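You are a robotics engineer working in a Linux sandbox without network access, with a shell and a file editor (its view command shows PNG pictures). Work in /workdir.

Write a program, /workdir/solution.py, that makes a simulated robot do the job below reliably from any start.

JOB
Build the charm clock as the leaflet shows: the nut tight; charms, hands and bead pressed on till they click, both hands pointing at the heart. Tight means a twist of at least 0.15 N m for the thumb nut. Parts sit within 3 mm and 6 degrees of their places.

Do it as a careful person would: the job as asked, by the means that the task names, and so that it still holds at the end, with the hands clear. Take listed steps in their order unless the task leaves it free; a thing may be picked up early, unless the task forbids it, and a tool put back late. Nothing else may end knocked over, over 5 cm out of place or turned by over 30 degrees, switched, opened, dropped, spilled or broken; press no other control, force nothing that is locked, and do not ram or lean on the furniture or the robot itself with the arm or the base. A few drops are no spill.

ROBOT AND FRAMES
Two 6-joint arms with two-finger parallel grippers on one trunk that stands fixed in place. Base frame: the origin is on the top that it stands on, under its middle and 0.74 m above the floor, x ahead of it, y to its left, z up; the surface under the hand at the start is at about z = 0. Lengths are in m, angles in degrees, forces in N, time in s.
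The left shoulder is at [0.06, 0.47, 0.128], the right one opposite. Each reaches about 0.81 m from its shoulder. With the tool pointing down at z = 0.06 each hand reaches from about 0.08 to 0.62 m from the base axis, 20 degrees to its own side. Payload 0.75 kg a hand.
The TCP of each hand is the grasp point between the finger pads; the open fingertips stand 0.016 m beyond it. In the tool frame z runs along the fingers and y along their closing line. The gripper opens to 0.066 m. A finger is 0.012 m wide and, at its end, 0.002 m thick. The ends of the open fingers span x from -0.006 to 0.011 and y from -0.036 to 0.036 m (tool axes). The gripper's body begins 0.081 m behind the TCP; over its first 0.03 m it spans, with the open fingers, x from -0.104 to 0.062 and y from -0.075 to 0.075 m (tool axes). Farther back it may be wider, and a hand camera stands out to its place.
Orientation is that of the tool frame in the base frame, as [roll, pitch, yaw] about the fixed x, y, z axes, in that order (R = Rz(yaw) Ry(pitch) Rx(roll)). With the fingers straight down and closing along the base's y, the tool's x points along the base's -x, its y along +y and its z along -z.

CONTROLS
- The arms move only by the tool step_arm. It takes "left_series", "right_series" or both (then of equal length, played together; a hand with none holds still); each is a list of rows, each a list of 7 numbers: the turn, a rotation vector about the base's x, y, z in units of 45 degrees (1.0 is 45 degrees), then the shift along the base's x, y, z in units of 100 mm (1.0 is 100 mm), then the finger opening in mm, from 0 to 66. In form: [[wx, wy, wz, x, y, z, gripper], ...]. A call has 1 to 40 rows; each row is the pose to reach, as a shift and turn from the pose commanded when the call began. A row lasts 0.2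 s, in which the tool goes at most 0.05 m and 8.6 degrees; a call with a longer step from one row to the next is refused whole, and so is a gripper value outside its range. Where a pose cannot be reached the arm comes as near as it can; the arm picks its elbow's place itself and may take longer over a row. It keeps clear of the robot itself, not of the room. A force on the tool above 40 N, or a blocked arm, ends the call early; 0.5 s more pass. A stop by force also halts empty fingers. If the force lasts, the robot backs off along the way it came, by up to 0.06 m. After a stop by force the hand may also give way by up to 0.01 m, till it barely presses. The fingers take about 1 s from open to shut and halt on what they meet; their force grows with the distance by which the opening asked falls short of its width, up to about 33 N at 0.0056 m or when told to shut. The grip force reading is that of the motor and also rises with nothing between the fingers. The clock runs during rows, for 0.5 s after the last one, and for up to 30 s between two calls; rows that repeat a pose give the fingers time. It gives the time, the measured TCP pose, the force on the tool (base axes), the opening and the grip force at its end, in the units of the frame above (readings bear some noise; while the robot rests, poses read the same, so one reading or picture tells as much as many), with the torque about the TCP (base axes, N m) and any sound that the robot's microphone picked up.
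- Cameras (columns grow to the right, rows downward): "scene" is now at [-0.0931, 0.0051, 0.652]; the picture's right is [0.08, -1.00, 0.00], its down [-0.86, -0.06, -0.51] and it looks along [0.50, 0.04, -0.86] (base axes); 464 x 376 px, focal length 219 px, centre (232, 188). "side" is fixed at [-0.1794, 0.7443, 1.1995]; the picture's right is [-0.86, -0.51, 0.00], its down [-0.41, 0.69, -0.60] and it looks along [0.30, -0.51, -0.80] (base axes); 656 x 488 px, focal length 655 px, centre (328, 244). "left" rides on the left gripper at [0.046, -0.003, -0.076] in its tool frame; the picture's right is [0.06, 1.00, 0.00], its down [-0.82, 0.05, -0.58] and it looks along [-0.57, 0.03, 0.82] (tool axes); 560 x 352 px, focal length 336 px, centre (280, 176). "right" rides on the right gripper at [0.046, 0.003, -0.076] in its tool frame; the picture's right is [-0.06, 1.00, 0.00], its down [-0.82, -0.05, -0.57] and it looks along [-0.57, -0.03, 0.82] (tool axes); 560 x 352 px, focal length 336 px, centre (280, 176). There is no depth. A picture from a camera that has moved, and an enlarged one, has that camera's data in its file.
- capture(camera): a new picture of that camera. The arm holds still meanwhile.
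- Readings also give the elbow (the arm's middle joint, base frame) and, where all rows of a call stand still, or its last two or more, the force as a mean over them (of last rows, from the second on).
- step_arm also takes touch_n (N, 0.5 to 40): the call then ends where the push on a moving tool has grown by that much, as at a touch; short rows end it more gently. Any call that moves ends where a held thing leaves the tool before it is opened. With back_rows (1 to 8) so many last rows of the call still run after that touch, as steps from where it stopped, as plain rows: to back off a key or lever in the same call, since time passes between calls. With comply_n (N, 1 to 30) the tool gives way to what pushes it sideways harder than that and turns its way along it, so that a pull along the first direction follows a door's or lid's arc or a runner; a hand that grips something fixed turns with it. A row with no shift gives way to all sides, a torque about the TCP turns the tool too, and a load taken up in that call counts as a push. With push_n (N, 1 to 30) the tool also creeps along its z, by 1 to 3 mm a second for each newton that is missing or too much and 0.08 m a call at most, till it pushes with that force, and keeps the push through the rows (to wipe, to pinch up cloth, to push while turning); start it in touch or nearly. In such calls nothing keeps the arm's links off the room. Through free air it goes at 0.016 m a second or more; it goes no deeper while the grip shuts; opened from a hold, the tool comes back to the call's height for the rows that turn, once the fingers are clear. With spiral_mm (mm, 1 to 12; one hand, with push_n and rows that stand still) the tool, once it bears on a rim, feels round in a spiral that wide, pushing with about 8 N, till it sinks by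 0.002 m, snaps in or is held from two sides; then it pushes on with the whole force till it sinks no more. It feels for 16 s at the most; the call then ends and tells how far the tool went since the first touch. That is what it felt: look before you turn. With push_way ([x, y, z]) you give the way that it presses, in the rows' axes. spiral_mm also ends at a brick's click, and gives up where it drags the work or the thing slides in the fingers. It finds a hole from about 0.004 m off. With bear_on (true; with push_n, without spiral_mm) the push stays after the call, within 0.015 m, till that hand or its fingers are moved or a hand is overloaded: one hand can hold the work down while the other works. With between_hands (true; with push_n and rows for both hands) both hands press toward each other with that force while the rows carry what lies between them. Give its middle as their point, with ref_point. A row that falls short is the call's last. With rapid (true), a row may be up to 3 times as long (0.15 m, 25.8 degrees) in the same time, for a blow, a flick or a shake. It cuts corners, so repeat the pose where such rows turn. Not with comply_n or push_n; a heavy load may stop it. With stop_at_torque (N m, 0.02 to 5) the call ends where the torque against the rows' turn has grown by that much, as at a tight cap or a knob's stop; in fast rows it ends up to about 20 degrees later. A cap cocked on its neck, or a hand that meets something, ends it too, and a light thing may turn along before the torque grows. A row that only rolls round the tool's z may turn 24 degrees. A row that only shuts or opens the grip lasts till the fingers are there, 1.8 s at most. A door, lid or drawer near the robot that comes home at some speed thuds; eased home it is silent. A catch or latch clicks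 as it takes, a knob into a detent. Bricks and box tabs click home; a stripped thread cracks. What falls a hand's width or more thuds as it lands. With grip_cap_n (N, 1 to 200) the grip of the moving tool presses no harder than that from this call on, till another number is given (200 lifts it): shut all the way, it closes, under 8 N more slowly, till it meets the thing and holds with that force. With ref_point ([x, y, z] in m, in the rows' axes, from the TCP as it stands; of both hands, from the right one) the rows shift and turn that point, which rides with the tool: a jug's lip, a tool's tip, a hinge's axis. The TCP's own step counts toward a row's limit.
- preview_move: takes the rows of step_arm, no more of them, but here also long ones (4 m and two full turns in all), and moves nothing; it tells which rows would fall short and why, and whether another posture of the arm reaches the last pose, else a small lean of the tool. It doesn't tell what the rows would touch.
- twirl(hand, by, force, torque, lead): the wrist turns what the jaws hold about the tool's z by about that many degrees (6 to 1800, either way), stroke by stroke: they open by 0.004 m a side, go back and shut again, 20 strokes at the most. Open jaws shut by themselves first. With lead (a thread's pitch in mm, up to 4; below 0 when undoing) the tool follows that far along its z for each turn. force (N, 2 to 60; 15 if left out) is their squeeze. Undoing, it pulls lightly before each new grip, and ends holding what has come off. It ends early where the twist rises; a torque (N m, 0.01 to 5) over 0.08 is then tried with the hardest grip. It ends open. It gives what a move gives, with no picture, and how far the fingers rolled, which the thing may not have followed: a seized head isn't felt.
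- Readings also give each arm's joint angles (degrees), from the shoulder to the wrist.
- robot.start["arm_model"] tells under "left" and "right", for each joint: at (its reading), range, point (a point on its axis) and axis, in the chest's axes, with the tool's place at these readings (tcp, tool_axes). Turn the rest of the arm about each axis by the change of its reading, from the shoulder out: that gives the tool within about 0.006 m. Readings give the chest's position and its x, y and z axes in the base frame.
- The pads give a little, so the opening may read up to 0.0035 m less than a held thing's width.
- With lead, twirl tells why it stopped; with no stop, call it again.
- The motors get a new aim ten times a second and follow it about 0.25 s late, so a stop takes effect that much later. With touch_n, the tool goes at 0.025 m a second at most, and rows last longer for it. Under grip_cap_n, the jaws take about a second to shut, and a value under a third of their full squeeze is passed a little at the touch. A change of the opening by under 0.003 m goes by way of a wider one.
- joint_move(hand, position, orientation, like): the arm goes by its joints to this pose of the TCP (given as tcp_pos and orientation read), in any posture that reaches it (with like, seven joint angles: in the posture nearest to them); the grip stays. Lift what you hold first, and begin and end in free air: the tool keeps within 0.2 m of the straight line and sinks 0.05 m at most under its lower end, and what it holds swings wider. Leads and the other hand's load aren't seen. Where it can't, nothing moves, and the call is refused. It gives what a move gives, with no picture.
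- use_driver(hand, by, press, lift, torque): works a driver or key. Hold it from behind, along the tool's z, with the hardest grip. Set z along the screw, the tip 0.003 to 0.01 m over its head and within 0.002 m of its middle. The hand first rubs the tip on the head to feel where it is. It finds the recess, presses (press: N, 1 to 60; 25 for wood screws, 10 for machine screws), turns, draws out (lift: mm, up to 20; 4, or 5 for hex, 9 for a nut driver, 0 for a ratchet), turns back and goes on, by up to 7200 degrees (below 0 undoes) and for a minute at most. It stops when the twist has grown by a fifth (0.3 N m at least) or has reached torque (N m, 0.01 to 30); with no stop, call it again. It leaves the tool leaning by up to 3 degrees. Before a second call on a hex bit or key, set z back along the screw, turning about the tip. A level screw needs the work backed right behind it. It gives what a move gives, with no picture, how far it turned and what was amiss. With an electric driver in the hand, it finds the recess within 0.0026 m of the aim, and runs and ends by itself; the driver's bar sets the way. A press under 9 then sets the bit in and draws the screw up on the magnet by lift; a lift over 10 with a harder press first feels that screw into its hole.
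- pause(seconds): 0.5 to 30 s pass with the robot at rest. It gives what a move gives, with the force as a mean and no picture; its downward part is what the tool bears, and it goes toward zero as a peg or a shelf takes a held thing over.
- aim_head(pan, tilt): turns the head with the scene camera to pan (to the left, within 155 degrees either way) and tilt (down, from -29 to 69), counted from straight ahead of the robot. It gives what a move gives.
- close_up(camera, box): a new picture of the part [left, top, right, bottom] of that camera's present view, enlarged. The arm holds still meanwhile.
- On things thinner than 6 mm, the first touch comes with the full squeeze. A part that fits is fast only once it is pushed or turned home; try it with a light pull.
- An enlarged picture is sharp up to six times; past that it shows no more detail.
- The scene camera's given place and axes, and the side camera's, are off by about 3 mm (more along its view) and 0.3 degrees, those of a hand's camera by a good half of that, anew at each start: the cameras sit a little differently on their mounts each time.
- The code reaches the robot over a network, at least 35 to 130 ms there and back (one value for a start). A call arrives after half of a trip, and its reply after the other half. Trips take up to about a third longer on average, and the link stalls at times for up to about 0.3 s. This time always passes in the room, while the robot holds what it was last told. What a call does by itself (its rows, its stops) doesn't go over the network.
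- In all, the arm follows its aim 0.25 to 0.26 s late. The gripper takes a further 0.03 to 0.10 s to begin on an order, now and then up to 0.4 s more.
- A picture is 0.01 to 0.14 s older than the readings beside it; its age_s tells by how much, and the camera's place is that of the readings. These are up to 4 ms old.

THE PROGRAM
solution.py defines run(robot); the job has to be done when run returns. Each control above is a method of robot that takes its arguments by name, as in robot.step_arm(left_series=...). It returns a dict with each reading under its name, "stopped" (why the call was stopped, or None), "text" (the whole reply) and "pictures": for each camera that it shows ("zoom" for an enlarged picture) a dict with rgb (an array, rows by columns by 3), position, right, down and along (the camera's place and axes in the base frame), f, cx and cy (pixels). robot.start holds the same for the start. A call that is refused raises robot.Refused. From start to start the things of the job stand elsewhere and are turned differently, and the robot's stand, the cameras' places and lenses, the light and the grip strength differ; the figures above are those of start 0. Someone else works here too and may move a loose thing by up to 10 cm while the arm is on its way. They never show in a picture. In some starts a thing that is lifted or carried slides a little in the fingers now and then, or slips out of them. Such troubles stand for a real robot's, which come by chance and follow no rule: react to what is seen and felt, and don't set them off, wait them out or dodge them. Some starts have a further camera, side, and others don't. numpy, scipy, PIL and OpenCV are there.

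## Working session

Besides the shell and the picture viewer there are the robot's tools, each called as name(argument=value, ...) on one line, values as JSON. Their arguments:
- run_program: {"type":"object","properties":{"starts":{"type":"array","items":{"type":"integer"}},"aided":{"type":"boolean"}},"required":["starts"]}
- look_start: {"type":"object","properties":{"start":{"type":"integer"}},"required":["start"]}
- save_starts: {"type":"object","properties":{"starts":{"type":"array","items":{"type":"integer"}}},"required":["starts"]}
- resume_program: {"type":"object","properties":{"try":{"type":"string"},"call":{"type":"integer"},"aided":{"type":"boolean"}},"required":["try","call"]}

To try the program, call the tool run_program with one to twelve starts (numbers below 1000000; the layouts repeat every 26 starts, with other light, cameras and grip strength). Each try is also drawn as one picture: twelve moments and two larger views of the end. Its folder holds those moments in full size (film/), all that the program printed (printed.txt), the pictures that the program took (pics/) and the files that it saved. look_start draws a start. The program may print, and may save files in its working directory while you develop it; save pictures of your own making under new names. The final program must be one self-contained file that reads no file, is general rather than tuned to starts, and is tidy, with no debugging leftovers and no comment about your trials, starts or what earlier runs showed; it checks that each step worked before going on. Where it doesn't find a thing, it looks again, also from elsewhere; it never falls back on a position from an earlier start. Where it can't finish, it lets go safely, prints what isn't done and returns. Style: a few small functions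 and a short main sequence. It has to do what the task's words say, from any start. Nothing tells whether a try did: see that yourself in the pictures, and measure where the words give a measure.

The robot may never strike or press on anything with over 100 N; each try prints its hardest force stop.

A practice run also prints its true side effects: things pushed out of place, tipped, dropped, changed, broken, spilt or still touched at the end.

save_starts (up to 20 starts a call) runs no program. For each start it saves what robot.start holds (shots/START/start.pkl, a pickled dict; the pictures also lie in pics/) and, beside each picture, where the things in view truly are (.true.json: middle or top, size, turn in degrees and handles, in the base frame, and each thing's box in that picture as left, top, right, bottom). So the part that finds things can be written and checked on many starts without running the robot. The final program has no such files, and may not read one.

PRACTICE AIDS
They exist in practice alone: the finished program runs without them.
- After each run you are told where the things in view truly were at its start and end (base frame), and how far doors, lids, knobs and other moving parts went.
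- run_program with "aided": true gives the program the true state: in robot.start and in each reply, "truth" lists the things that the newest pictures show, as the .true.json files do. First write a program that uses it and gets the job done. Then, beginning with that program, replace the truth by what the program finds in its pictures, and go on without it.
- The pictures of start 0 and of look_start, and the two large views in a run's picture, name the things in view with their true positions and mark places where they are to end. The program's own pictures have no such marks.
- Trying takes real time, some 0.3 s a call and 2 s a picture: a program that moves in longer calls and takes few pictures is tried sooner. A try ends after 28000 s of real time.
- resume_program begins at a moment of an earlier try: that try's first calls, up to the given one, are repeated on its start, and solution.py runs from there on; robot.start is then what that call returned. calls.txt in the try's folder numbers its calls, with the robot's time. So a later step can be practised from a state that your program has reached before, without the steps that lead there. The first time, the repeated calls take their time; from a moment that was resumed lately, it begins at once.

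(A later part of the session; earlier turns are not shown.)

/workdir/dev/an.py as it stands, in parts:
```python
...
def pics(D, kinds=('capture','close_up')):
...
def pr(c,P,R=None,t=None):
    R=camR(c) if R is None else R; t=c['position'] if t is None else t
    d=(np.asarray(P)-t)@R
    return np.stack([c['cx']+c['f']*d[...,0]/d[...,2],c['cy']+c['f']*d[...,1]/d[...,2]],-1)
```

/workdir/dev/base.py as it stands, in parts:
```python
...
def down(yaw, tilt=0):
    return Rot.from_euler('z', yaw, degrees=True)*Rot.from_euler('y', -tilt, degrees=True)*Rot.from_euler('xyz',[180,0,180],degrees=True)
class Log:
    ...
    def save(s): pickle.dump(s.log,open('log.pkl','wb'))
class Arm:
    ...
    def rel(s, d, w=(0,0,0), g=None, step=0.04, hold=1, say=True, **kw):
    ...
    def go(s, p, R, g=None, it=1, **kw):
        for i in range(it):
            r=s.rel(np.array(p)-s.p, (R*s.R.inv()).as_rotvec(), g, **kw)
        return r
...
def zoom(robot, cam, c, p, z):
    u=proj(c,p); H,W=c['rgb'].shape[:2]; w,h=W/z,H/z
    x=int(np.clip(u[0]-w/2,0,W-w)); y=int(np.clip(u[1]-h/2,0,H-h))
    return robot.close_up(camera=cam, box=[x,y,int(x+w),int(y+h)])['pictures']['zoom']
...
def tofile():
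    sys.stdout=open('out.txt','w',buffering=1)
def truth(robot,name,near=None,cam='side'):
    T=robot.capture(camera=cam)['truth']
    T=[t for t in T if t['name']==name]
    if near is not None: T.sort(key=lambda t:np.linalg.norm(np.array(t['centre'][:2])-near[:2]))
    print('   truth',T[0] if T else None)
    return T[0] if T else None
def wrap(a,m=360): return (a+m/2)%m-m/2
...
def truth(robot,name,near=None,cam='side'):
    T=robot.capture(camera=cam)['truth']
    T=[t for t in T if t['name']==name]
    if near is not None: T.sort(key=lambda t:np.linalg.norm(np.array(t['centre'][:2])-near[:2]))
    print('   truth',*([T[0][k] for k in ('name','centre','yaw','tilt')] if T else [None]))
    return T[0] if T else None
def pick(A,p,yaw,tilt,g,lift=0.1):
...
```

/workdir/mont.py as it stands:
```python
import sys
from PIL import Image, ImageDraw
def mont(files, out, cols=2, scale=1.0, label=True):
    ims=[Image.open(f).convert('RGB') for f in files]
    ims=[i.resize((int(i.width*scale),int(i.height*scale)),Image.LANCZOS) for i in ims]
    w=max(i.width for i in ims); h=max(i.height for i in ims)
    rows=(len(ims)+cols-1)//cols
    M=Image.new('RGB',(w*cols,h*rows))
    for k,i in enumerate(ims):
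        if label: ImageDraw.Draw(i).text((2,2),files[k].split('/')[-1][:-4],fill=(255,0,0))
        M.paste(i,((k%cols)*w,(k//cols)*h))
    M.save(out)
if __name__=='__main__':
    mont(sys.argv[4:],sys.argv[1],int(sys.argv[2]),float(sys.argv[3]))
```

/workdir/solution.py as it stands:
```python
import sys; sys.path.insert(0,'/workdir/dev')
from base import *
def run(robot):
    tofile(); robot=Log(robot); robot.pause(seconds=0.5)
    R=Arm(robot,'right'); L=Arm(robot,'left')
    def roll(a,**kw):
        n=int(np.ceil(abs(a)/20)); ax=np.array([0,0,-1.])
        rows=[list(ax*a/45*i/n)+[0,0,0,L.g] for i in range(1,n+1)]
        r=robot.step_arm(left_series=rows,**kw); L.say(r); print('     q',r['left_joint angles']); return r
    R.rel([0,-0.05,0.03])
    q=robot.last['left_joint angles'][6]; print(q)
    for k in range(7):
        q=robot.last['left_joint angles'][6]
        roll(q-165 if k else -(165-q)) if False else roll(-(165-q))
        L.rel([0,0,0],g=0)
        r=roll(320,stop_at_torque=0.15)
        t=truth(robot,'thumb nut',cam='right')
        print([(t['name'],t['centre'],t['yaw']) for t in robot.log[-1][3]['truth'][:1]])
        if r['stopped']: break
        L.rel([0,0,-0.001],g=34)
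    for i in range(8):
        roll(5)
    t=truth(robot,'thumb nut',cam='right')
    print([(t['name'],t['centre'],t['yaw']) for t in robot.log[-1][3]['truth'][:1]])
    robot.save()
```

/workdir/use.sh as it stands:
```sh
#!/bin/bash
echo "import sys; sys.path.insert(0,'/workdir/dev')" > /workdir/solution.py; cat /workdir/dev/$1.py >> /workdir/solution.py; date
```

```bash
cd /workdir; D=$(ls -d runs/* | tail -1); cat $D/out.txt; tail -3 $D/calls.txt
```

```text
2 right t 103.4 [0.2723, -0.2003, 0.1774] [179.1, 45.1, -110.5] F [2.4, 2.3, 0.5] T [0.08, -0.04, -0.11] w 0.066 0.0
-5.8
3 left t 105.8 [0.3328, 0.0077, 0.061] [179.4, 1.8, -74.9] F [-1.4, 2.7, -0.5] T [0.04, -0.03, -0.03] w 0.0401 0.0
     q [59.4, 42.7, 0.0, 56.5, 0.1, 82.7, 164.5]
4 left t 107.1 [0.3335, 0.0077, 0.061] [179.4, 1.8, -74.5] F [-3.2, 4.1, 0.1] T [-0.09, 0.02, -0.01] w 0.0212 33.5
5 left t 110.8 [0.3335, 0.0072, 0.0606] [180.0, 1.8, -33.7] F [-2.6, 2.5, 0.5] T [-0.31, 0.05, 0.02] w 0.0211 32.8
     q [59.1, 42.6, 0.0, 56.7, 0.8, 82.3, -154.8]
   truth thumb nut [0.334, 0.004, 0.05] 36.0 1
[('clock case', [0.334, 0.004, 0.038], -85.0)]
7 left t 111.8 [0.3338, 0.0074, 0.0606] [-180.0, 1.8, -34.3] F [-1.6, 2.8, 0.8] T [-0.07, -0.03, 0.02] w 0.0346 0.0
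8 left t 115.8 [0.3329, 0.0069, 0.0599] [179.4, 2.0, -74.2] F [-0.9, 2.4, 0.2] T [0.03, -0.02, -0.02] w 0.0346 0.1
     q [59.4, 43.1, 0.0, 55.9, 0.1, 83.0, 165.2]
9 left t 117.1 [0.3336, 0.0071, 0.06] [179.4, 2.0, -74.0] F [-2.4, 6.8, 0.1] T [-0.08, -0.03, 0.03] w 0.0223 33.2
10 left t 120.9 [0.3328, 0.0073, 0.0597] [-179.9, 1.8, -33.2] F [-2.9, 3.3, 0.0] T [-0.3, 0.04, 0.01] w 0.0212 32.9
     q [59.2, 42.6, 0.0, 56.8, 0.7, 82.2, -154.2]
   truth thumb nut [0.334, 0.004, 0.05] 81.0 1
[('clock case', [0.334, 0.004, 0.038], -85.0)]
12 left t 121.9 [0.3334, 0.007, 0.0602] [180.0, 1.7, -33.8] F [-3.2, 5.3, -1.2] T [-0.07, -0.04, 0.04] w 0.0341 0.0
13 left t 125.6 [0.3333, 0.0075, 0.059] [179.4, 1.9, -74.6] F [-1.3, 1.2, 0.8] T [0.04, 0.02, 0.01] w 0.0341 0.0
     q [59.4, 42.9, 0.0, 56.4, 0.1, 82.7, 164.8]
14 left t 126.7 [0.3336, 0.0076, 0.059] [179.4, 1.9, -74.0] F [-2.9, 4.4, 1.4] T [-0.1, -0.02, 0.01] w 0.0211 32.7
15 left t 130.5 [0.3336, 0.0078, 0.0586] [180.0, 1.7, -33.2] F [-1.2, 4.2, 0.0] T [-0.28, 0.05, 0.02] w 0.0211 33.2
     q [59.1, 42.5, 0.0, 57.3, 0.7, 81.7, -154.3]
   truth thumb nut [0.334, 0.005, 0.049] 126.0 1
[('clock case', [0.334, 0.005, 0.038], -86.0)]
17 left t 131.5 [0.3337, 0.0079, 0.0586] [-180.0, 1.7, -33.7] F [-2.8, 4.6, -0.7] T [-0.03, -0.06, 0.04] w 0.034 0.0
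18 left t 135.2 [0.3326, 0.0074, 0.0592] [179.4, 1.8, -74.9] F [-2.3, 3.1, 0.0] T [-0.01, -0.02, 0.0] w 0.034 0.1
     q [59.4, 42.8, 0.0, 56.5, 0.1, 82.6, 164.5]
19 left t 136.3 [0.3336, 0.0077, 0.0593] [179.4, 1.8, -74.5] F [-2.6, 5.0, 0.5] T [-0.07, -0.02, -0.02] w 0.0227 33.4
20 left t 140.1 [0.3335, 0.008, 0.058] [-179.8, 1.8, -33.7] F [-2.4, 6.7, 0.3] T [-0.32, 0.1, 0.05] w 0.0226 33.1
     q [59.1, 42.6, 0.0, 57.1, 0.6, 81.9, -154.7]
   truth thumb nut [0.334, 0.004, 0.047] -176.0 0
[('clock case', [0.334, 0.004, 0.037], -86.0)]
22 left t 141.1 [0.3335, 0.008, 0.058] [-179.9, 1.8, -34.2] F [-1.3, 3.8, 0.1] T [0.0, -0.02, -0.01] w 0.0337 0.1
23 left t 145.0 [0.3321, 0.0075, 0.0571] [179.4, 2.0, -74.7] F [-3.5, 4.3, -0.3] T [-0.01, -0.09, -0.02] w 0.0337 0.1
     q [59.5, 43.0, 0.0, 56.7, 0.1, 82.4, 164.7]
24 left t 146.4 [0.3342, 0.0073, 0.0583] [179.3, 1.8, -74.0] F [-1.6, 3.6, 0.1] T [-0.13, 0.02, 0.0] w 0.0212 33.2
25 left t 150.5 [0.3351, 0.0082, 0.0579] [-179.9, 1.7, -33.6] F [-2.6, 4.1, -0.4] T [-0.38, 0.02, 0.03] w 0.0212 33.1
     q [59.0, 42.7, 0.0, 56.9, 0.6, 81.9, -154.7]
   truth thumb nut [0.334, 0.005, 0.046] -144.0 0
[('clock case', [0.334, 0.006, 0.037], -86.0)]
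27 left t 151.5 [0.3361, 0.0084, 0.058] [-179.8, 1.7, -34.0] F [0.9, -0.5, 6.3] T [0.06, 0.14, -0.04] w 0.034 0.0
28 left t 155.4 [0.3336, 0.0076, 0.0568] [179.4, 1.8, -74.3] F [-2.6, 4.3, 0.2] T [-0.07, -0.09, 0.01] w 0.0344 0.0
     q [59.4, 43.0, 0.0, 56.7, 0.1, 82.2, 165.0]
29 left t 159.0 [0.3354, 0.0067, 0.0578] [179.5, 1.4, -73.7] F [0.6, -1.4, 3.4] T [0.05, 0.0, 0.01] w 0.0001 23.8
30 left t 162.7 [0.3312, 0.0058, 0.0565] [180.0, 1.6, -33.5] F [-1.3, 2.4, 0.4] T [0.04, 0.03, 0.0] w 0.0001 23.5
     q [59.5, 42.7, 0.0, 57.3, 0.7, 81.4, -154.2]
   truth thumb nut [0.334, 0.022, 0.046] 145.0 0
[('clock case', [0.334, 0.022, 0.037], -81.0)]
32 left t 163.7 [0.3236, -0.0006, 0.0586] [179.8, 1.4, -34.9] F [-3.7, -0.3, 2.2] T [0.07, -0.14, 0.03] w 0.0332 0.1
33 left t 167.4 [0.335, 0.0085, 0.0553] [179.6, 1.8, -74.7] F [0.9, -0.3, 1.1] T [0.08, 0.01, -0.01] w 0.034 0.0
     q [59.2, 43.0, 0.0, 56.9, -0.1, 81.9, 164.6]
34 left t 168.8 [0.3352, 0.0081, 0.0551] [179.7, 1.7, -74.5] F [-0.4, 0.8, 0.8] T [-0.03, 0.0, 0.03] w 0.0002 25.7
35 left t 172.5 [0.3322, 0.0078, 0.0534] [-179.9, 1.9, -34.1] F [-1.7, 2.1, 0.1] T [-0.07, 0.0, 0.02] w 0.0002 25.6
     q [59.2, 42.7, 0.0, 57.8, 0.7, 81.1, -155.0]
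   truth thumb nut [0.322, 0.039, 0.046] 127.0 0
[('clock case', [0.322, 0.039, 0.037], -78.0)]
37 left t 173.5 [0.3324, 0.0077, 0.0543] [-179.9, 1.9, -34.2] F [-3.3, 4.5, -0.3] T [-0.09, -0.07, 0.0] w 0.0339 0.1
38 left t 174.3 [0.3328, 0.0071, 0.0557] [179.9, 1.7, -39.1] F [-2.4, 4.4, -0.3] T [-0.12, -0.03, -0.01] w 0.0339 0.1
     q [59.2, 42.7, 0.0, 57.4, 0.7, 81.4, -160.0]
39 left t 175.0 [0.3328, 0.0071, 0.0557] [179.8, 1.7, -43.9] F [-2.5, 2.8, -0.2] T [0.02, -0.01, 0.05] w 0.0339 0.1
     q [59.2, 42.8, 0.0, 57.4, 0.7, 81.4, -164.8]
40 left t 175.7 [0.3329, 0.0071, 0.0557] [179.6, 1.7, -49.0] F [-2.4, 2.8, 0.0] T [-0.06, 0.01, 0.06] w 0.0339 0.1
     q [59.2, 42.8, 0.0, 57.3, 0.7, 81.4, -169.9]
41 left t 176.5 [0.3332, 0.0071, 0.0555] [179.6, 1.9, -54.0] F [-0.2, 0.8, 0.1] T [0.01, 0.08, 0.0] w 0.0339 0.1
     q [59.2, 43.1, 0.0, 56.8, 0.6, 81.9, -174.9]
42 left t 177.2 [0.3329, 0.0063, 0.055] [179.9, 1.7, -54.6] F [-0.1, -0.7, 1.0] T [0.09, 0.09, 0.04] w 0.0339 0.1
      left hand out of reach, approached as far as the arm can: row 1 (row 1: joint 6 at its end (1 is at the shoulder); short by 0.001 m and 5.0 degrees)
     q [59.4, 43.1, 0.0, 56.8, 0.2, 81.8, -175.3]
43 left t 178.0 [0.3329, 0.0059, 0.0548] [179.9, 1.6, -54.6] F [0.7, -2.2, 1.5] T [0.1, 0.09, 0.04] w 0.0339 0.1
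      left hand out of reach, approached as far as the arm can: row 1 (row 1: joint 6 at its end (1 is at the shoulder); short by 0.001 m and 5.0 degrees)
     q [59.5, 43.1, 0.0, 56.9, 0.2, 81.6, -175.3]
44 left t 178.7 [0.3312, 0.0051, 0.0548] [-179.5, 1.6, -55.2] F [-0.4, 1.3, -0.5] T [-0.07, 0.01, -0.01] w 0.0339 0.0
      left hand out of reach, approached as far as the arm can: row 1 (row 1: joint 6 at its end (1 is at the shoulder); short by 0.001 m and 5.0 degrees)
     q [59.9, 43.1, 0.0, 56.9, -0.4, 81.6, -175.3]
45 left t 179.4 [0.3312, 0.0051, 0.0548] [-179.5, 1.6, -55.1] F [-1.9, 2.6, -0.1] T [-0.08, -0.03, 0.02] w 0.0339 0.1
      left hand out of reach, approached as far as the arm can: row 1 (row 1: joint 6 at its end (1 is at the shoulder); short by 0.001 m and 5.0 degrees)
     q [59.9, 43.1, 0.0, 56.9, -0.4, 81.6, -175.3]
   truth thumb nut [0.322, 0.039, 0.046] 127.0 0
[('clock case', [0.322, 0.039, 0.037], -78.0)]
102 178.7 s step_arm
103 179.4 s step_arm
104 179.5 s capture
```

```bash
cd /workdir; cat > dev/e9.py <<'EOF'
from base import *
def run(robot):
    tofile(); robot=Log(robot); robot.pause(seconds=0.5)
    R=Arm(robot,'right'); L=Arm(robot,'left')
    L.rel([0,0,0.1],say=False); L.go([0.25,0.4,0.2],down(-30),say=False)
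    for name,p,yaw,hour,tilt,off in [('flower charm',[0.274,-0.132],-31,3,0,0),('star charm',[0.235,-0.249],113,6,20,0.002),('flower charm',[0.284,-0.19],-45,10,25,0.0)]:
        case=robot.capture(camera='side')['truth'][0]; print(case)
        up=case['yaw']+90; a=np.radians(up-30*hour); peg=np.array(case['centre'][:2])+0.075*np.array([np.cos(a),np.sin(a)])
        y=55+wrap(yaw+90-55,36)
        R.go(np.r_[p,0.12],down(y,tilt),say=False)
        pick(R,p,y,tilt,42)
        y2=y+wrap(up-yaw,72)
        tip=down(y2,tilt).apply([0,0,0.012])
        R.go(np.r_[peg,0.10]-tip,down(y2,tilt),say=False)
        R.go(np.r_[peg,0.06]-tip,down(y2,tilt))
        for z in (0.046,0.042,0.040):
            t=truth(robot,name,peg,cam='right')
            R.rel(np.r_[peg+[off,0],z+0.006]-t['centre'])
        print('peg',peg)
        t=truth(robot,name,peg,cam='right')
        for i in range(9):
            r=R.rel([0,0,-0.004])
            if i%3==2: t=truth(robot,name,peg,cam='right')
            if r['right_wrist_force'][2]>22: break
        R.rel([0,0,0.004*(i+1)-0.012])
        R.rel([0,0,0],g=36)
        R.rel([0,0,0.08])
        t=truth(robot,name,peg,cam='right')
    robot.save()
EOF
./use.sh e9
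```

```text
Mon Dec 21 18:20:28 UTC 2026
```

resume_program(try="runs/013_start0", call=58, aided=true)

```text
start 0: the program ran to its end; ended at 188 s after 105 calls; force stops 0; side effects: none; picture: runs/015_start0/film.png
truly, at the start (base frame, m): clock case middle [0.332, 0.007, 0.037], turned -88.0 degrees; clock dial middle [0.426, 0.399, 0.008], turned 109.0 degrees; thumb nut middle [0.11, 0.134, 0.005], turned 129.0 degrees; flower charm middle [0.274, -0.132, 0.006], turned -31.0 degrees; star charm middle [0.235, -0.249, 0.006], turned 113.0 degrees; flower charm middle [0.163, -0.308, 0.006], turned -154.0 degrees; heart charm middle [0.281, -0.312, 0.006], turned -57.0 degrees; flower charm middle [0.284, -0.19, 0.006], turned -45.0 degrees; flower charm middle [0.288, -0.255, 0.006], turned -20.0 degrees; star charm middle [0.364, -0.326, 0.006], turned 6.0 degrees; flower charm middle [0.29, -0.405, 0.006], turned 88.0 degrees; flower charm middle [0.344, -0.188, 0.006], turned -57.0 degrees; star charm middle [0.449, -0.269, 0.006], turned -176.0 degrees; flower charm middle [0.461, -0.342, 0.006], turned -176.0 degrees; flower charm middle [0.525, -0.309, 0.006], turned 111.0 degrees; hour hand middle [0.168, 0.091, 0.005], turned 10.0 degrees
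truly, at the end (base frame, m): clock case middle [0.335, 0.006, 0.037], turned -85.0 degrees; clock dial middle [0.335, 0.007, 0.032], turned -86.0 degrees; thumb nut middle [0.335, 0.006, 0.051], turned -4.0 degrees; flower charm middle [0.34, -0.068, 0.036], turned -40.0 degrees; star charm middle [0.261, 0.003, 0.036], turned 76.0 degrees; flower charm middle [0.163, -0.308, 0.006], turned -154.0 degrees; heart charm middle [0.281, -0.312, 0.006], turned -57.0 degrees; flower charm middle [0.367, 0.072, 0.036], turned -66.0 degrees; flower charm middle [0.288, -0.255, 0.006], turned -20.0 degrees; star charm middle [0.364, -0.326, 0.006], turned 6.0 degrees; flower charm middle [0.344, -0.188, 0.006], turned -57.0 degrees; star charm middle [0.449, -0.269, 0.006], turned -176.0 degrees; flower charm middle [0.461, -0.342, 0.006], turned -176.0 degrees; flower charm middle [0.525, -0.309, 0.006], turned 111.0 degrees; hour hand middle [0.168, 0.091, 0.005], turned 10.0 degrees; minute hand middle [0.15, 0.271, 0.004], turned -6.0 degrees
```

```bash
cd /workdir; D=$(ls -d runs/* | tail -1); cat $D/out.txt | cut -c1-170 | grep -v "stopped in row"; tail -1 $D/calls.txt
```

```text
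{'name': 'clock case', 'centre': [0.334, 0.005, 0.037], 'size': [0.2, 0.2, 0.074], 'yaw': -85.0, 'tilt': 0, 'foot_top_z': [0.0, 0.074]}
6 right t 109.7 [0.2756, -0.1291, 0.0757] [-179.9, 0.3, -120.8] F [0.3, 0.6, 1.1] T [-0.08, 0.07, -0.04] w 0.042 0.0
7 right t 110.7 [0.2759, -0.1309, 0.0427] [179.9, 0.2, -120.7] F [0.6, 1.0, 1.5] T [-0.1, 0.01, 0.03] w 0.042 0.0
8 right t 111.6 [0.274, -0.1337, 0.0318] [179.9, -0.2, -121.1] F [-0.2, -0.2, 1.4] T [-0.1, 0.07, 0.01] w 0.042 0.0
9 right t 113.4 [0.2733, -0.1341, 0.0192] [179.9, -0.2, -121.1] F [0.5, 1.5, 3.6] T [0.14, -0.03, -0.05] w 0.0419 0.1
11 right t 114.7 [0.2725, -0.1335, 0.0194] [179.9, -0.3, -121.1] F [0.6, 1.8, 1.0] T [0.07, -0.01, -0.03] w 0.0203 32.7
13 right t 116.5 [0.2696, -0.1379, 0.1114] [179.9, -1.7, -121.1] F [-0.6, 0.3, -3.0] T [0.04, -0.07, 0.02] w 0.0203 32.6
15 right t 119.4 [0.3443, -0.0659, 0.0786] [-179.8, 0.6, -157.3] F [0.5, 0.1, 1.6] T [-0.09, 0.04, 0.0] w 0.0203 32.7
   truth flower charm [0.357, -0.065, 0.065] -41.0 3
17 right t 120.4 [0.3314, -0.0749, 0.0555] [-179.4, -0.1, -157.6] F [4.4, 4.5, 2.8] T [-0.04, 0.04, -0.01] w 0.0203 32.8
   truth flower charm [0.344, -0.074, 0.042] -41.0 3
19 right t 121.4 [0.3233, -0.0726, 0.0565] [-179.0, -0.7, -157.2] F [0.3, -1.6, -1.7] T [0.09, -0.06, 0.03] w 0.0203 33.0
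   truth flower charm [0.336, -0.071, 0.043] -41.0 3
21 right t 122.4 [0.3265, -0.0701, 0.0628] [-179.5, -0.5, -157.2] F [-1.0, -2.1, -2.1] T [0.04, -0.07, 0.0] w 0.0203 33.0
peg [ 0.3405 -0.0697]
   truth flower charm [0.339, -0.069, 0.049] -41.0 3
23 right t 123.4 [0.3271, -0.0693, 0.0629] [-179.6, -0.3, -157.2] F [-0.6, 0.5, -0.5] T [-0.12, 0.03, 0.02] w 0.0203 33.0
24 right t 124.3 [0.3277, -0.068, 0.0615] [180.0, 0.2, -157.2] F [0.3, 2.0, 1.4] T [-0.12, 0.02, -0.02] w 0.0203 33.0
25 right t 125.2 [0.3276, -0.0681, 0.0587] [180.0, 0.3, -157.2] F [0.2, 1.2, 0.7] T [-0.13, 0.05, 0.01] w 0.0203 32.9
   truth flower charm [0.34, -0.067, 0.045] -41.0 3
27 right t 126.2 [0.327, -0.0691, 0.0551] [179.9, 0.3, -157.2] F [-0.8, -0.6, 0.9] T [-0.14, 0.04, -0.03] w 0.0203 33.1
28 right t 127.2 [0.3273, -0.0686, 0.0541] [179.8, 0.4, -157.2] F [-0.3, -0.9, 3.8] T [-0.1, -0.03, -0.06] w 0.0203 33.3
29 right t 128.1 [0.3285, -0.069, 0.0497] [179.9, 0.4, -157.4] F [-0.2, -0.6, 3.5] T [-0.12, 0.05, 0.01] w 0.0203 33.1
   truth flower charm [0.341, -0.068, 0.036] -41.0 3
31 right t 129.1 [0.3286, -0.0687, 0.0494] [179.8, 0.5, -157.4] F [-0.6, -3.3, 11.7] T [-0.11, 0.1, 0.0] w 0.0203 33.4
32 right t 130.0 [0.3287, -0.0686, 0.0492] [179.8, 0.5, -157.4] F [-4.6, -7.3, 17.2] T [-0.14, 0.21, -0.02] w 0.0203 33.2
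33 right t 131.0 [0.3287, -0.0686, 0.0491] [179.7, 0.6, -157.3] F [-6.1, -9.5, 22.9] T [-0.2, 0.31, 0.05] w 0.0203 32.8
   truth flower charm [0.341, -0.067, 0.036] -41.0 3
35 right t 132.0 [0.3278, -0.0701, 0.0538] [-179.7, -0.2, -157.5] F [-1.5, -3.0, -0.6] T [0.08, -0.08, 0.06] w 0.0203 32.9
36 right t 133.1 [0.3277, -0.0697, 0.0543] [-179.7, -0.2, -157.6] F [-0.4, -1.0, -0.5] T [-0.01, 0.03, 0.05] w 0.0364 0.2
37 right t 134.2 [0.3277, -0.0696, 0.1217] [-179.1, -1.1, -157.6] F [-0.1, -0.4, -2.3] T [0.1, 0.01, 0.01] w 0.0364 0.0
   truth flower charm [0.34, -0.069, 0.036] -39.0 0
{'name': 'clock case', 'centre': [0.334, 0.005, 0.037], 'size': [0.2, 0.2, 0.074], 'yaw': -85.0, 'tilt': 0, 'foot_top_z': [0.0, 0.074]}
41 right t 137.4 [0.2311, -0.2552, 0.0732] [179.8, 20.9, -121.1] F [-0.5, 0.8, 1.8] T [-0.04, 0.08, -0.04] w 0.0423 0.1
42 right t 138.4 [0.2338, -0.254, 0.0426] [-179.9, 19.9, -120.9] F [-0.7, 0.1, 1.2] T [-0.06, 0.09, 0.0] w 0.0423 0.1
43 right t 139.3 [0.2343, -0.2521, 0.0325] [-179.7, 19.9, -120.8] F [0.1, -0.4, 1.2] T [-0.07, 0.07, 0.02] w 0.0423 0.1
44 right t 141.0 [0.234, -0.2521, 0.0214] [-179.9, 19.9, -121.3] F [1.2, -0.8, 1.7] T [0.14, -0.05, -0.06] w 0.0422 0.0
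46 right t 142.4 [0.2332, -0.2523, 0.0215] [-179.9, 19.9, -121.1] F [2.7, 1.5, 1.4] T [-0.09, 0.06, -0.01] w 0.0255 33.7
48 right t 144.2 [0.2318, -0.2547, 0.1164] [-180.0, 19.1, -121.1] F [0.9, -0.5, -2.1] T [0.12, -0.06, -0.05] w 0.0255 33.2
50 right t 147.7 [0.2547, -0.0003, 0.0763] [179.7, 20.6, -157.1] F [0.9, 1.5, 1.7] T [-0.1, 0.0, -0.03] w 0.0255 33.3
   truth star charm [0.263, 0.003, 0.061] 76.0 3
52 right t 148.7 [0.2531, -0.007, 0.0633] [-179.9, 20.3, -157.0] F [1.2, 1.7, 1.1] T [-0.04, 0.07, -0.06] w 0.0255 33.5
   truth star charm [0.261, -0.004, 0.048] 76.0 3
54 right t 149.7 [0.2531, -0.007, 0.0633] [-179.9, 20.3, -157.0] F [-0.9, -3.3, -0.2] T [0.04, 0.02, -0.03] w 0.0255 32.7
   truth star charm [0.261, -0.004, 0.048] 76.0 3
56 right t 150.7 [0.2537, -0.0054, 0.0625] [-179.9, 20.4, -157.0] F [-0.4, -3.5, -0.4] T [0.03, 0.01, 0.05] w 0.0254 32.9
peg [ 0.2593 -0.0015]
   truth star charm [0.261, -0.002, 0.047] 76.0 3
58 right t 151.7 [0.254, -0.0044, 0.0595] [-179.9, 20.4, -157.1] F [-0.6, -1.8, 1.2] T [-0.08, 0.07, -0.05] w 0.0254 32.9
59 right t 152.6 [0.2545, -0.0031, 0.0571] [179.8, 20.6, -157.3] F [-0.2, -1.4, 2.4] T [-0.09, 0.05, -0.02] w 0.0254 32.4
60 right t 153.6 [0.2534, -0.0014, 0.0534] [179.7, 20.6, -157.1] F [0.8, -0.4, 1.8] T [-0.09, 0.05, -0.04] w 0.0254 33.0
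   truth star charm [0.261, 0.002, 0.038] 76.0 3
62 right t 154.6 [0.2535, -0.0013, 0.0512] [179.5, 20.6, -157.6] F [-1.5, -2.8, 6.0] T [-0.02, 0.15, -0.1] w 0.0255 33.2
      heard: snap
63 right t 155.5 [0.2536, -0.0008, 0.0511] [179.3, 20.9, -157.9] F [-3.8, -5.2, 14.3] T [-0.14, 0.18, -0.14] w 0.0255 32.0
64 right t 156.4 [0.2533, -0.0007, 0.0509] [179.2, 21.1, -158.0] F [-5.0, -8.8, 18.3] T [-0.18, 0.19, -0.23] w 0.0255 33.3
   truth star charm [0.261, 0.003, 0.036] 76.0 2
66 right t 157.4 [0.2533, -0.0006, 0.0508] [179.0, 21.4, -158.1] F [-6.2, -12.4, 23.6] T [-0.27, 0.13, -0.25] w 0.0255 33.4
67 right t 158.3 [0.2534, -0.0026, 0.0513] [179.5, 20.8, -157.7] F [-1.5, -2.0, 1.9] T [0.17, 0.11, -0.02] w 0.0254 33.3
68 right t 159.5 [0.2554, -0.0035, 0.0516] [179.7, 20.5, -157.3] F [-1.1, -2.6, 1.5] T [0.1, -0.01, 0.01] w 0.0361 0.1
69 right t 160.6 [0.2559, -0.0034, 0.1156] [-178.9, 19.3, -156.6] F [1.0, 0.6, -1.3] T [0.1, -0.07, 0.03] w 0.0362 0.0
   truth star charm [0.261, 0.002, 0.036] 76.0 0
{'name': 'clock case', 'centre': [0.334, 0.005, 0.037], 'size': [0.2, 0.2, 0.074], 'yaw': -85.0, 'tilt': 0, 'foot_top_z': [0.0, 0.074]}
73 right t 163.6 [0.2811, -0.1942, 0.077] [179.6, 26.0, -135.5] F [0.9, 0.5, 1.9] T [-0.03, 0.07, -0.04] w 0.0423 0.0
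74 right t 164.6 [0.2779, -0.1936, 0.0411] [179.8, 24.9, -135.0] F [0.0, 1.1, 1.9] T [-0.09, 0.09, -0.04] w 0.0423 0.0
75 right t 165.5 [0.2798, -0.1926, 0.0293] [-179.8, 24.7, -134.6] F [0.2, -0.4, 1.2] T [-0.1, 0.06, -0.05] w 0.0423 0.1
76 right t 167.0 [0.2805, -0.1912, 0.022] [-179.8, 24.9, -134.6] F [1.0, -0.1, 1.5] T [0.13, 0.01, 0.05] w 0.0418 0.1
78 right t 168.3 [0.2803, -0.1913, 0.0219] [-179.8, 24.8, -134.6] F [0.5, 2.1, -1.1] T [0.05, -0.03, 0.03] w 0.0266 33.0
80 right t 170.1 [0.2792, -0.1945, 0.1119] [-179.5, 23.7, -134.5] F [-0.1, 1.3, -2.3] T [0.03, -0.06, -0.01] w 0.0266 33.1
82 right t 173.4 [0.3578, 0.0732, 0.0735] [180.0, 25.1, -157.3] F [1.4, 2.9, 1.0] T [-0.07, 0.06, -0.04] w 0.0266 32.5
   truth flower charm [0.364, 0.073, 0.058] -65.0 2
84 right t 174.4 [0.358, 0.0746, 0.0706] [179.8, 25.2, -157.1] F [-0.3, -0.4, 1.2] T [-0.08, 0.08, -0.04] w 0.0266 33.0
   truth flower charm [0.364, 0.075, 0.055] -65.0 2
86 right t 175.4 [0.3589, 0.0737, 0.0641] [179.8, 25.3, -157.0] F [1.2, 1.4, 1.3] T [-0.07, 0.1, -0.06] w 0.0266 32.6
   truth flower charm [0.365, 0.074, 0.048] -65.0 2
88 right t 176.5 [0.3592, 0.0714, 0.0584] [-179.9, 25.0, -156.9] F [1.3, 1.6, 1.1] T [-0.04, 0.09, -0.04] w 0.0266 32.7
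peg [0.3657 0.073 ]
   truth flower charm [0.365, 0.072, 0.043] -65.0 2
90 right t 177.5 [0.3603, 0.0713, 0.0572] [179.9, 25.2, -157.0] F [1.4, 2.7, 0.1] T [-0.07, 0.07, -0.03] w 0.0266 32.3
91 right t 178.4 [0.3612, 0.0719, 0.0563] [179.8, 25.4, -157.1] F [-0.1, 0.3, 2.1] T [-0.1, 0.08, -0.01] w 0.0266 32.9
92 right t 179.4 [0.3616, 0.0718, 0.052] [179.8, 25.3, -157.1] F [-0.9, -0.2, 3.1] T [-0.09, 0.11, -0.07] w 0.0266 32.7
   truth flower charm [0.368, 0.072, 0.036] -65.0 2
94 right t 180.4 [0.3619, 0.0722, 0.0516] [179.8, 25.5, -157.1] F [-1.7, -2.5, 7.8] T [-0.16, 0.16, 0.0] w 0.0266 32.5
95 right t 181.3 [0.3623, 0.0725, 0.0513] [179.8, 25.8, -156.9] F [-3.9, -3.7, 13.6] T [-0.21, 0.21, -0.01] w 0.0266 33.3
96 right t 182.2 [0.3623, 0.0724, 0.0512] [179.6, 26.2, -157.0] F [-3.6, -4.2, 14.7] T [-0.18, 0.21, 0.0] w 0.0266 33.0
   truth flower charm [0.368, 0.073, 0.036] -65.0 1
98 right t 183.2 [0.3624, 0.0728, 0.0511] [179.5, 26.3, -157.0] F [-6.4, -8.4, 15.3] T [-0.23, 0.18, -0.02] w 0.0266 33.1
99 right t 184.2 [0.3622, 0.0735, 0.0509] [179.3, 26.9, -156.9] F [-5.5, -7.0, 19.5] T [-0.27, 0.2, -0.03] w 0.0266 33.1
100 right t 185.1 [0.3622, 0.0737, 0.0509] [179.3, 27.0, -156.8] F [-7.7, -12.8, 20.7] T [-0.38, 0.17, -0.06] w 0.0266 32.8
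   truth flower charm [0.368, 0.074, 0.036] -65.0 0
102 right t 186.1 [0.361, 0.0711, 0.0516] [179.8, 25.7, -157.4] F [-1.9, -5.0, 2.3] T [0.13, -0.05, 0.0] w 0.0266 32.9
103 right t 187.2 [0.3628, 0.0713, 0.052] [179.7, 25.4, -157.4] F [1.0, 0.3, 1.5] T [-0.11, 0.02, -0.05] w 0.0365 0.0
104 right t 188.4 [0.3634, 0.0704, 0.1132] [-179.1, 24.4, -156.9] F [-0.1, -1.8, -2.0] T [0.06, -0.08, 0.02] w 0.0365 0.1
   truth flower charm [0.367, 0.072, 0.036] -66.0 0
163 188.4 s capture
```

```bash
cd /workdir; D=$(ls -d runs/* | tail -1); F=($(ls $D/pics/*right.png)); echo ${#F[@]}; python3 mont.py /tmp/m.png 3 0.9 ${F[0]} ${F[1]} ${F[5]} ${F[10]} ${F[11]} ${F[15]} ${F[19]} ${F[20]} ${F[24]}  ${F[9]} ${F[18]} ${F[-1]}
```

```text
29
```

View /tmp/m.png

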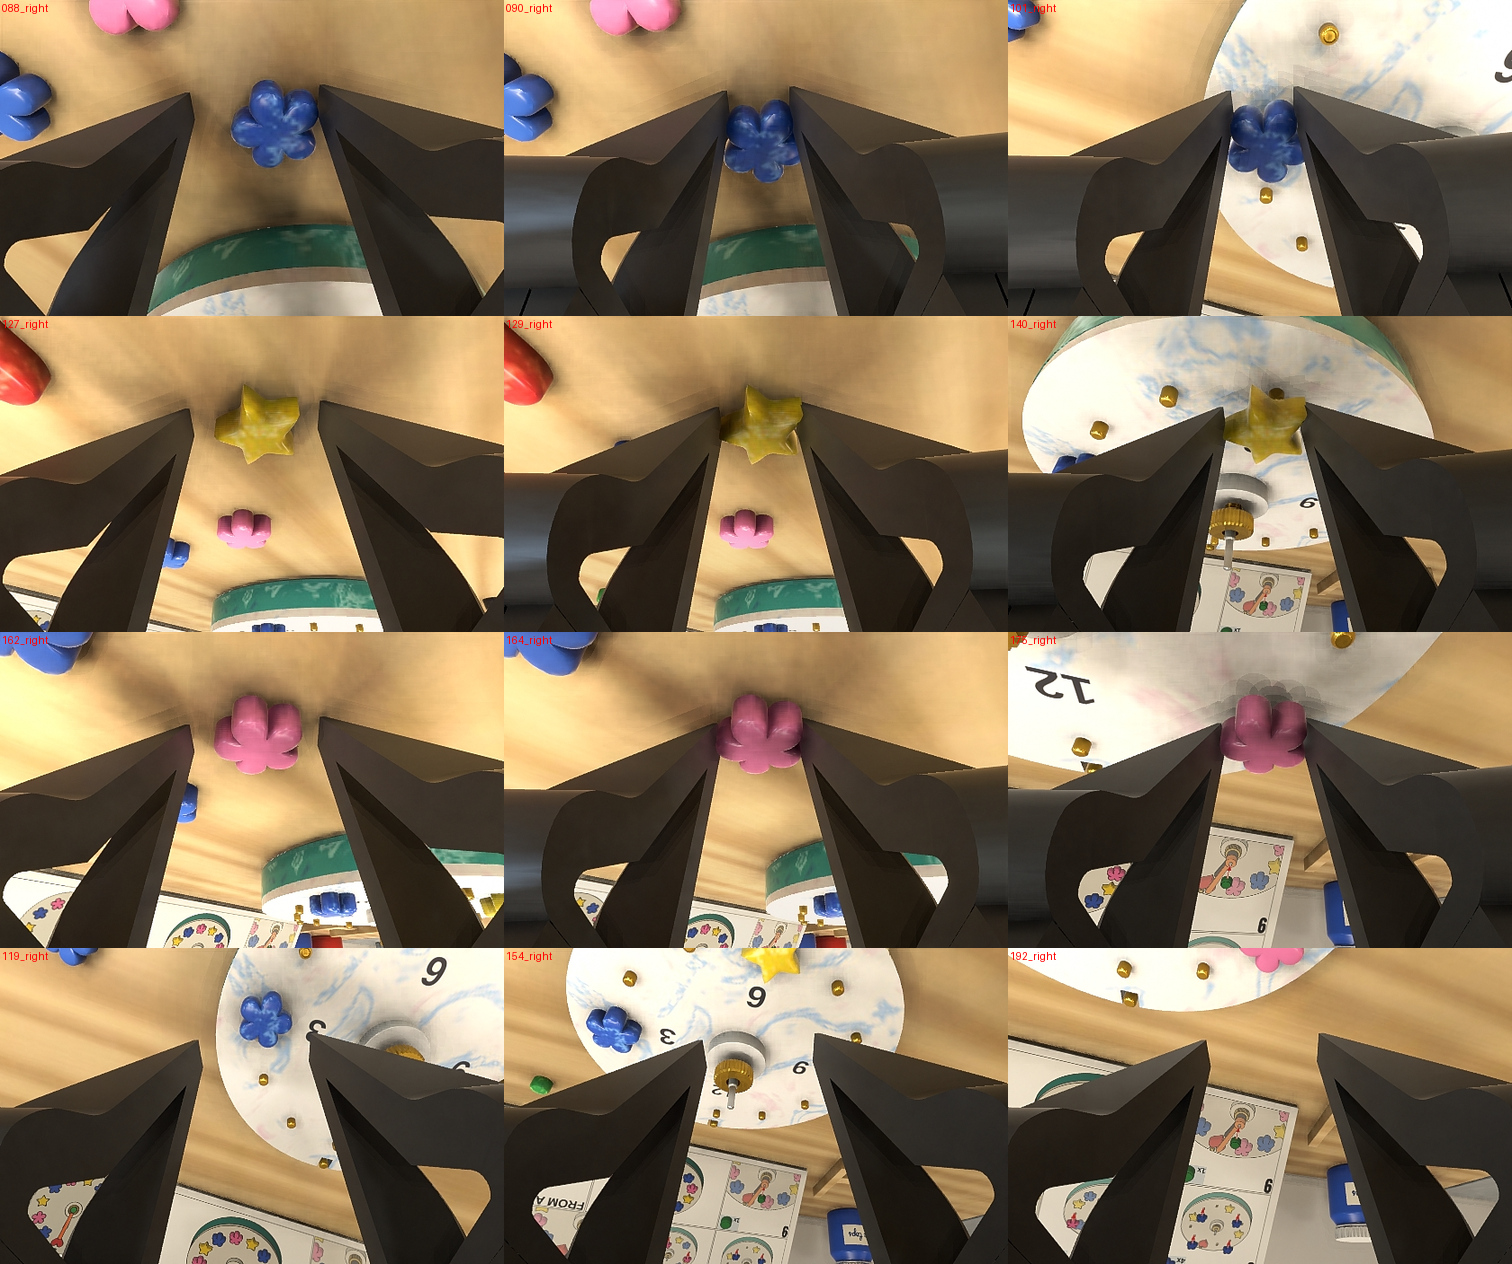

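```bash
cd /workdir
cat > dev/e10.py <<'EOF'
from base import *
def run(robot):
    tofile(); robot=Log(robot)
    R=Arm(robot,'right'); L=Arm(robot,'left')
    L.go([0.33,0.47,0.28],down(0)); R.go([0.33,-0.47,0.28],down(0))
    for pan,pts in ((35,[(0.42,0.52),(0.42,0.15),(0.13,0.25)]),(-35,[(0.42,-0.15),(0.42,-0.48),(0.13,-0.25)])):
        robot.aim_head(pan=pan,tilt=58)
        c=robot.capture(camera='scene')['pictures']['scene']
        for p in pts: zoom(robot,'scene',c,[*p,0],620/c['f'])
    robot.save()
EOF
./use.sh e10
```

```text
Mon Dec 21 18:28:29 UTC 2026
```

run_program(starts=[27,33,44])

```text
start 27: the program ran to its end; ended at 9 s after 12 calls; force stops 0; side effects: none; picture: runs/016_start27/film.png
truly, at the start (base frame, m): clock case middle [0.281, 0.035, 0.037], turned -165.0 degrees; clock dial middle [0.271, 0.45, 0.016], turned 83.0 degrees; thumb nut middle [0.43, 0.196, 0.005], turned -86.0 degrees; flower charm middle [0.111, -0.054, 0.006], turned -2.0 degrees; star charm middle [0.025, -0.099, 0.006], turned 94.0 degrees; flower charm middle [0.102, -0.197, 0.006], turned 143.0 degrees; heart charm middle [0.038, -0.345, 0.006], turned -75.0 degrees; flower charm middle [0.14, -0.131, 0.006], turned -173.0 degrees; flower charm middle [0.223, -0.24, 0.006], turned -90.0 degrees; star charm middle [0.376, -0.193, 0.006], turned -11.0 degrees; flower charm middle [0.208, -0.368, 0.006], turned -98.0 degrees; flower charm middle [0.26, -0.142, 0.006], turned 0.0 degrees; star charm middle [0.284, -0.189, 0.006], turned 6.0 degrees; flower charm middle [0.281, -0.262, 0.006], turned -6.0 degrees; flower charm middle [0.374, -0.313, 0.006], turned -98.0 degrees; hour hand middle [0.15, 0.278, 0.005], turned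 -19.0 degrees
truly, at the end (base frame, m): clock case middle [0.281, 0.035, 0.037], turned -165.0 degrees; clock dial middle [0.271, 0.45, 0.016], turned 83.0 degrees; thumb nut middle [0.43, 0.196, 0.005], turned -86.0 degrees; flower charm middle [0.111, -0.054, 0.006], turned -2.0 degrees; star charm middle [0.025, -0.099, 0.006], turned 94.0 degrees; flower charm middle [0.102, -0.197, 0.006], turned 143.0 degrees; heart charm middle [0.038, -0.345, 0.006], turned -75.0 degrees; flower charm middle [0.14, -0.131, 0.006], turned -173.0 degrees; flower charm middle [0.223, -0.24, 0.006], turned -90.0 degrees; star charm middle [0.376, -0.193, 0.006], turned -11.0 degrees; flower charm middle [0.208, -0.368, 0.006], turned -98.0 degrees; flower charm middle [0.26, -0.142, 0.006], turned 0.0 degrees; star charm middle [0.284, -0.189, 0.006], turned 6.0 degrees; flower charm middle [0.281, -0.262, 0.006], turned -6.0 degrees; flower charm middle [0.374, -0.313, 0.006], turned -98.0 degrees; hour hand middle [0.15, 0.278, 0.005], turned -19.0 degrees

start 33: the program ran to its end; ended at 9 s after 12 calls; force stops 0; side effects: none; picture: runs/016_start33/film.png
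truly, at the start (base frame, m): clock case middle [0.272, 0.102, 0.037], turned 120.0 degrees; clock dial middle [0.376, 0.402, 0.016], turned -70.0 degrees; thumb nut middle [0.458, 0.007, 0.005], turned 42.0 degrees; flower charm middle [0.191, -0.081, 0.006], turned 64.0 degrees; star charm middle [0.208, -0.249, 0.006], turned 72.0 degrees; flower charm middle [0.271, -0.162, 0.006], turned 163.0 degrees; heart charm middle [0.308, -0.391, 0.006], turned -135.0 degrees; flower charm middle [0.331, -0.101, 0.006], turned -64.0 degrees; flower charm middle [0.368, -0.158, 0.006], turned 1.0 degrees; star charm middle [0.345, -0.252, 0.006], turned 40.0 degrees; flower charm middle [0.367, -0.35, 0.006], turned 70.0 degrees; flower charm middle [0.416, -0.07, 0.006], turned 120.0 degrees; star charm middle [0.465, -0.18, 0.006], turned 176.0 degrees; flower charm middle [0.413, -0.161, 0.006], turned -177.0 degrees; flower charm middle [0.317, -0.302, 0.006], turned -88.0 degrees; hour hand middle [0.184, 0.32, 0.005], turned -13.0 degrees
truly, at the end (base frame, m): clock case middle [0.272, 0.102, 0.037], turned 120.0 degrees; clock dial middle [0.376, 0.402, 0.016], turned -70.0 degrees; thumb nut middle [0.458, 0.007, 0.005], turned 42.0 degrees; flower charm middle [0.191, -0.081, 0.006], turned 64.0 degrees; star charm middle [0.208, -0.249, 0.006], turned 72.0 degrees; flower charm middle [0.271, -0.162, 0.006], turned 163.0 degrees; heart charm middle [0.308, -0.391, 0.006], turned -135.0 degrees; flower charm middle [0.331, -0.101, 0.006], turned -64.0 degrees; flower charm middle [0.368, -0.158, 0.006], turned 1.0 degrees; star charm middle [0.345, -0.252, 0.006], turned 40.0 degrees; flower charm middle [0.367, -0.35, 0.006], turned 70.0 degrees;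 flower charm middle [0.416, -0.07, 0.006], turned 120.0 degrees; star charm middle [0.465, -0.18, 0.006], turned 176.0 degrees; flower charm middle [0.413, -0.161, 0.006], turned -177.0 degrees; flower charm middle [0.317, -0.302, 0.006], turned -88.0 degrees; hour hand middle [0.184, 0.32, 0.005], turned -13.0 degrees

start 44: the program ran to its end; ended at 6 s after 12 calls; force stops 0; side effects: none; picture: runs/016_start44/film.png
truly, at the start (base frame, m): clock case middle [0.183, 0.202, 0.037], turned -154.0 degrees; clock dial middle [0.297, 0.591, 0.016], turned -169.0 degrees; thumb nut middle [0.43, 0.29, 0.005], turned 151.0 degrees; flower charm middle [0.197, 0.006, 0.006], turned -127.0 degrees; star charm middle [0.226, -0.049, 0.006], turned -87.0 degrees; flower charm middle [0.116, -0.078, 0.006], turned -53.0 degrees; heart charm middle [0.26, -0.18, 0.006], turned 26.0 degrees; flower charm middle [0.455, 0.1, 0.006], turned 16.0 degrees; flower charm middle [0.328, -0.008, 0.006], turned -49.0 degrees; star charm middle [0.272, 0.015, 0.006], turned 8.0 degrees; flower charm middle [0.337, -0.142, 0.006], turned 12.0 degrees; flower charm middle [0.389, 0.108, 0.006], turned 143.0 degrees; star charm middle [0.423, -0.071, 0.006], turned 73.0 degrees; flower charm middle [0.5, -0.142, 0.006], turned 159.0 degrees; flower charm middle [0.574, -0.227, 0.006], turned -163.0 degrees; hour hand middle [0.379, 0.297, 0.005], turned -16.0 degrees
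truly, at the end (base frame, m): clock case middle [0.183, 0.202, 0.037], turned -154.0 degrees; clock dial middle [0.297, 0.591, 0.016], turned -169.0 degrees; thumb nut middle [0.43, 0.29, 0.005], turned 151.0 degrees; flower charm middle [0.197, 0.006, 0.006], turned -127.0 degrees; star charm middle [0.226, -0.049, 0.006], turned -87.0 degrees; flower charm middle [0.116, -0.078, 0.006], turned -53.0 degrees; heart charm middle [0.26, -0.18, 0.006], turned 26.0 degrees; flower charm middle [0.455, 0.1, 0.006], turned 16.0 degrees; flower charm middle [0.328, -0.008, 0.006], turned -49.0 degrees; star charm middle [0.272, 0.015, 0.006], turned 8.0 degrees; flower charm middle [0.337, -0.142, 0.006], turned 12.0 degrees; flower charm middle [0.389, 0.108, 0.006], turned 143.0 degrees; star charm middle [0.423, -0.071, 0.006], turned 73.0 degrees; flower charm middle [0.5, -0.142, 0.006], turned 159.0 degrees; flower charm middle [0.574, -0.227, 0.006], turned -163.0 degrees; hour hand middle [0.379, 0.297, 0.005], turned -16.0 degrees
```

```bash
cd /workdir; cat > dev/top.py <<'EOF'
from an import *
def top(ps,res=0.002,z=0.0):
    xs=np.arange(0.8,-0.12,-res); ys=np.arange(0.85,-0.8,-res)
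    P=np.stack(np.broadcast_arrays(xs[:,None],ys[None],z),-1)
    out=np.zeros(P.shape[:2]+(3,),np.uint8); best=np.zeros(P.shape[:2])
    for c in ps:
        u=pr(c,P).astype(np.float32); H,W=c['rgb'].shape[:2]
        m=np.minimum(np.minimum(u[...,0],W-1-u[...,0]),np.minimum(u[...,1],H-1-u[...,1]))
        im=cv2.remap(c['rgb'],u[...,0],u[...,1],cv2.INTER_LINEAR)
        out[m>best]=im[m>best]; best=np.maximum(best,m)
    return out
if __name__=='__main__':
    import sys
    sys.path.insert(0,'/workdir')
    from mont import mont
    fs=[]
    for D in sys.argv[3:]:
        Image.fromarray(top([c for c in pics(D) if c['kind']=='close_up'][:6])).save(f'/tmp/{os.path.basename(D)}.png'); fs.append(f'/tmp/{os.path.basename(D)}.png')
    mont(fs,'/tmp/m.png',int(sys.argv[1]),float(sys.argv[2]))
EOF
python3 dev/top.py 2 1 $(ls -d runs/* | tail -3)
```

```text
(no output)
```

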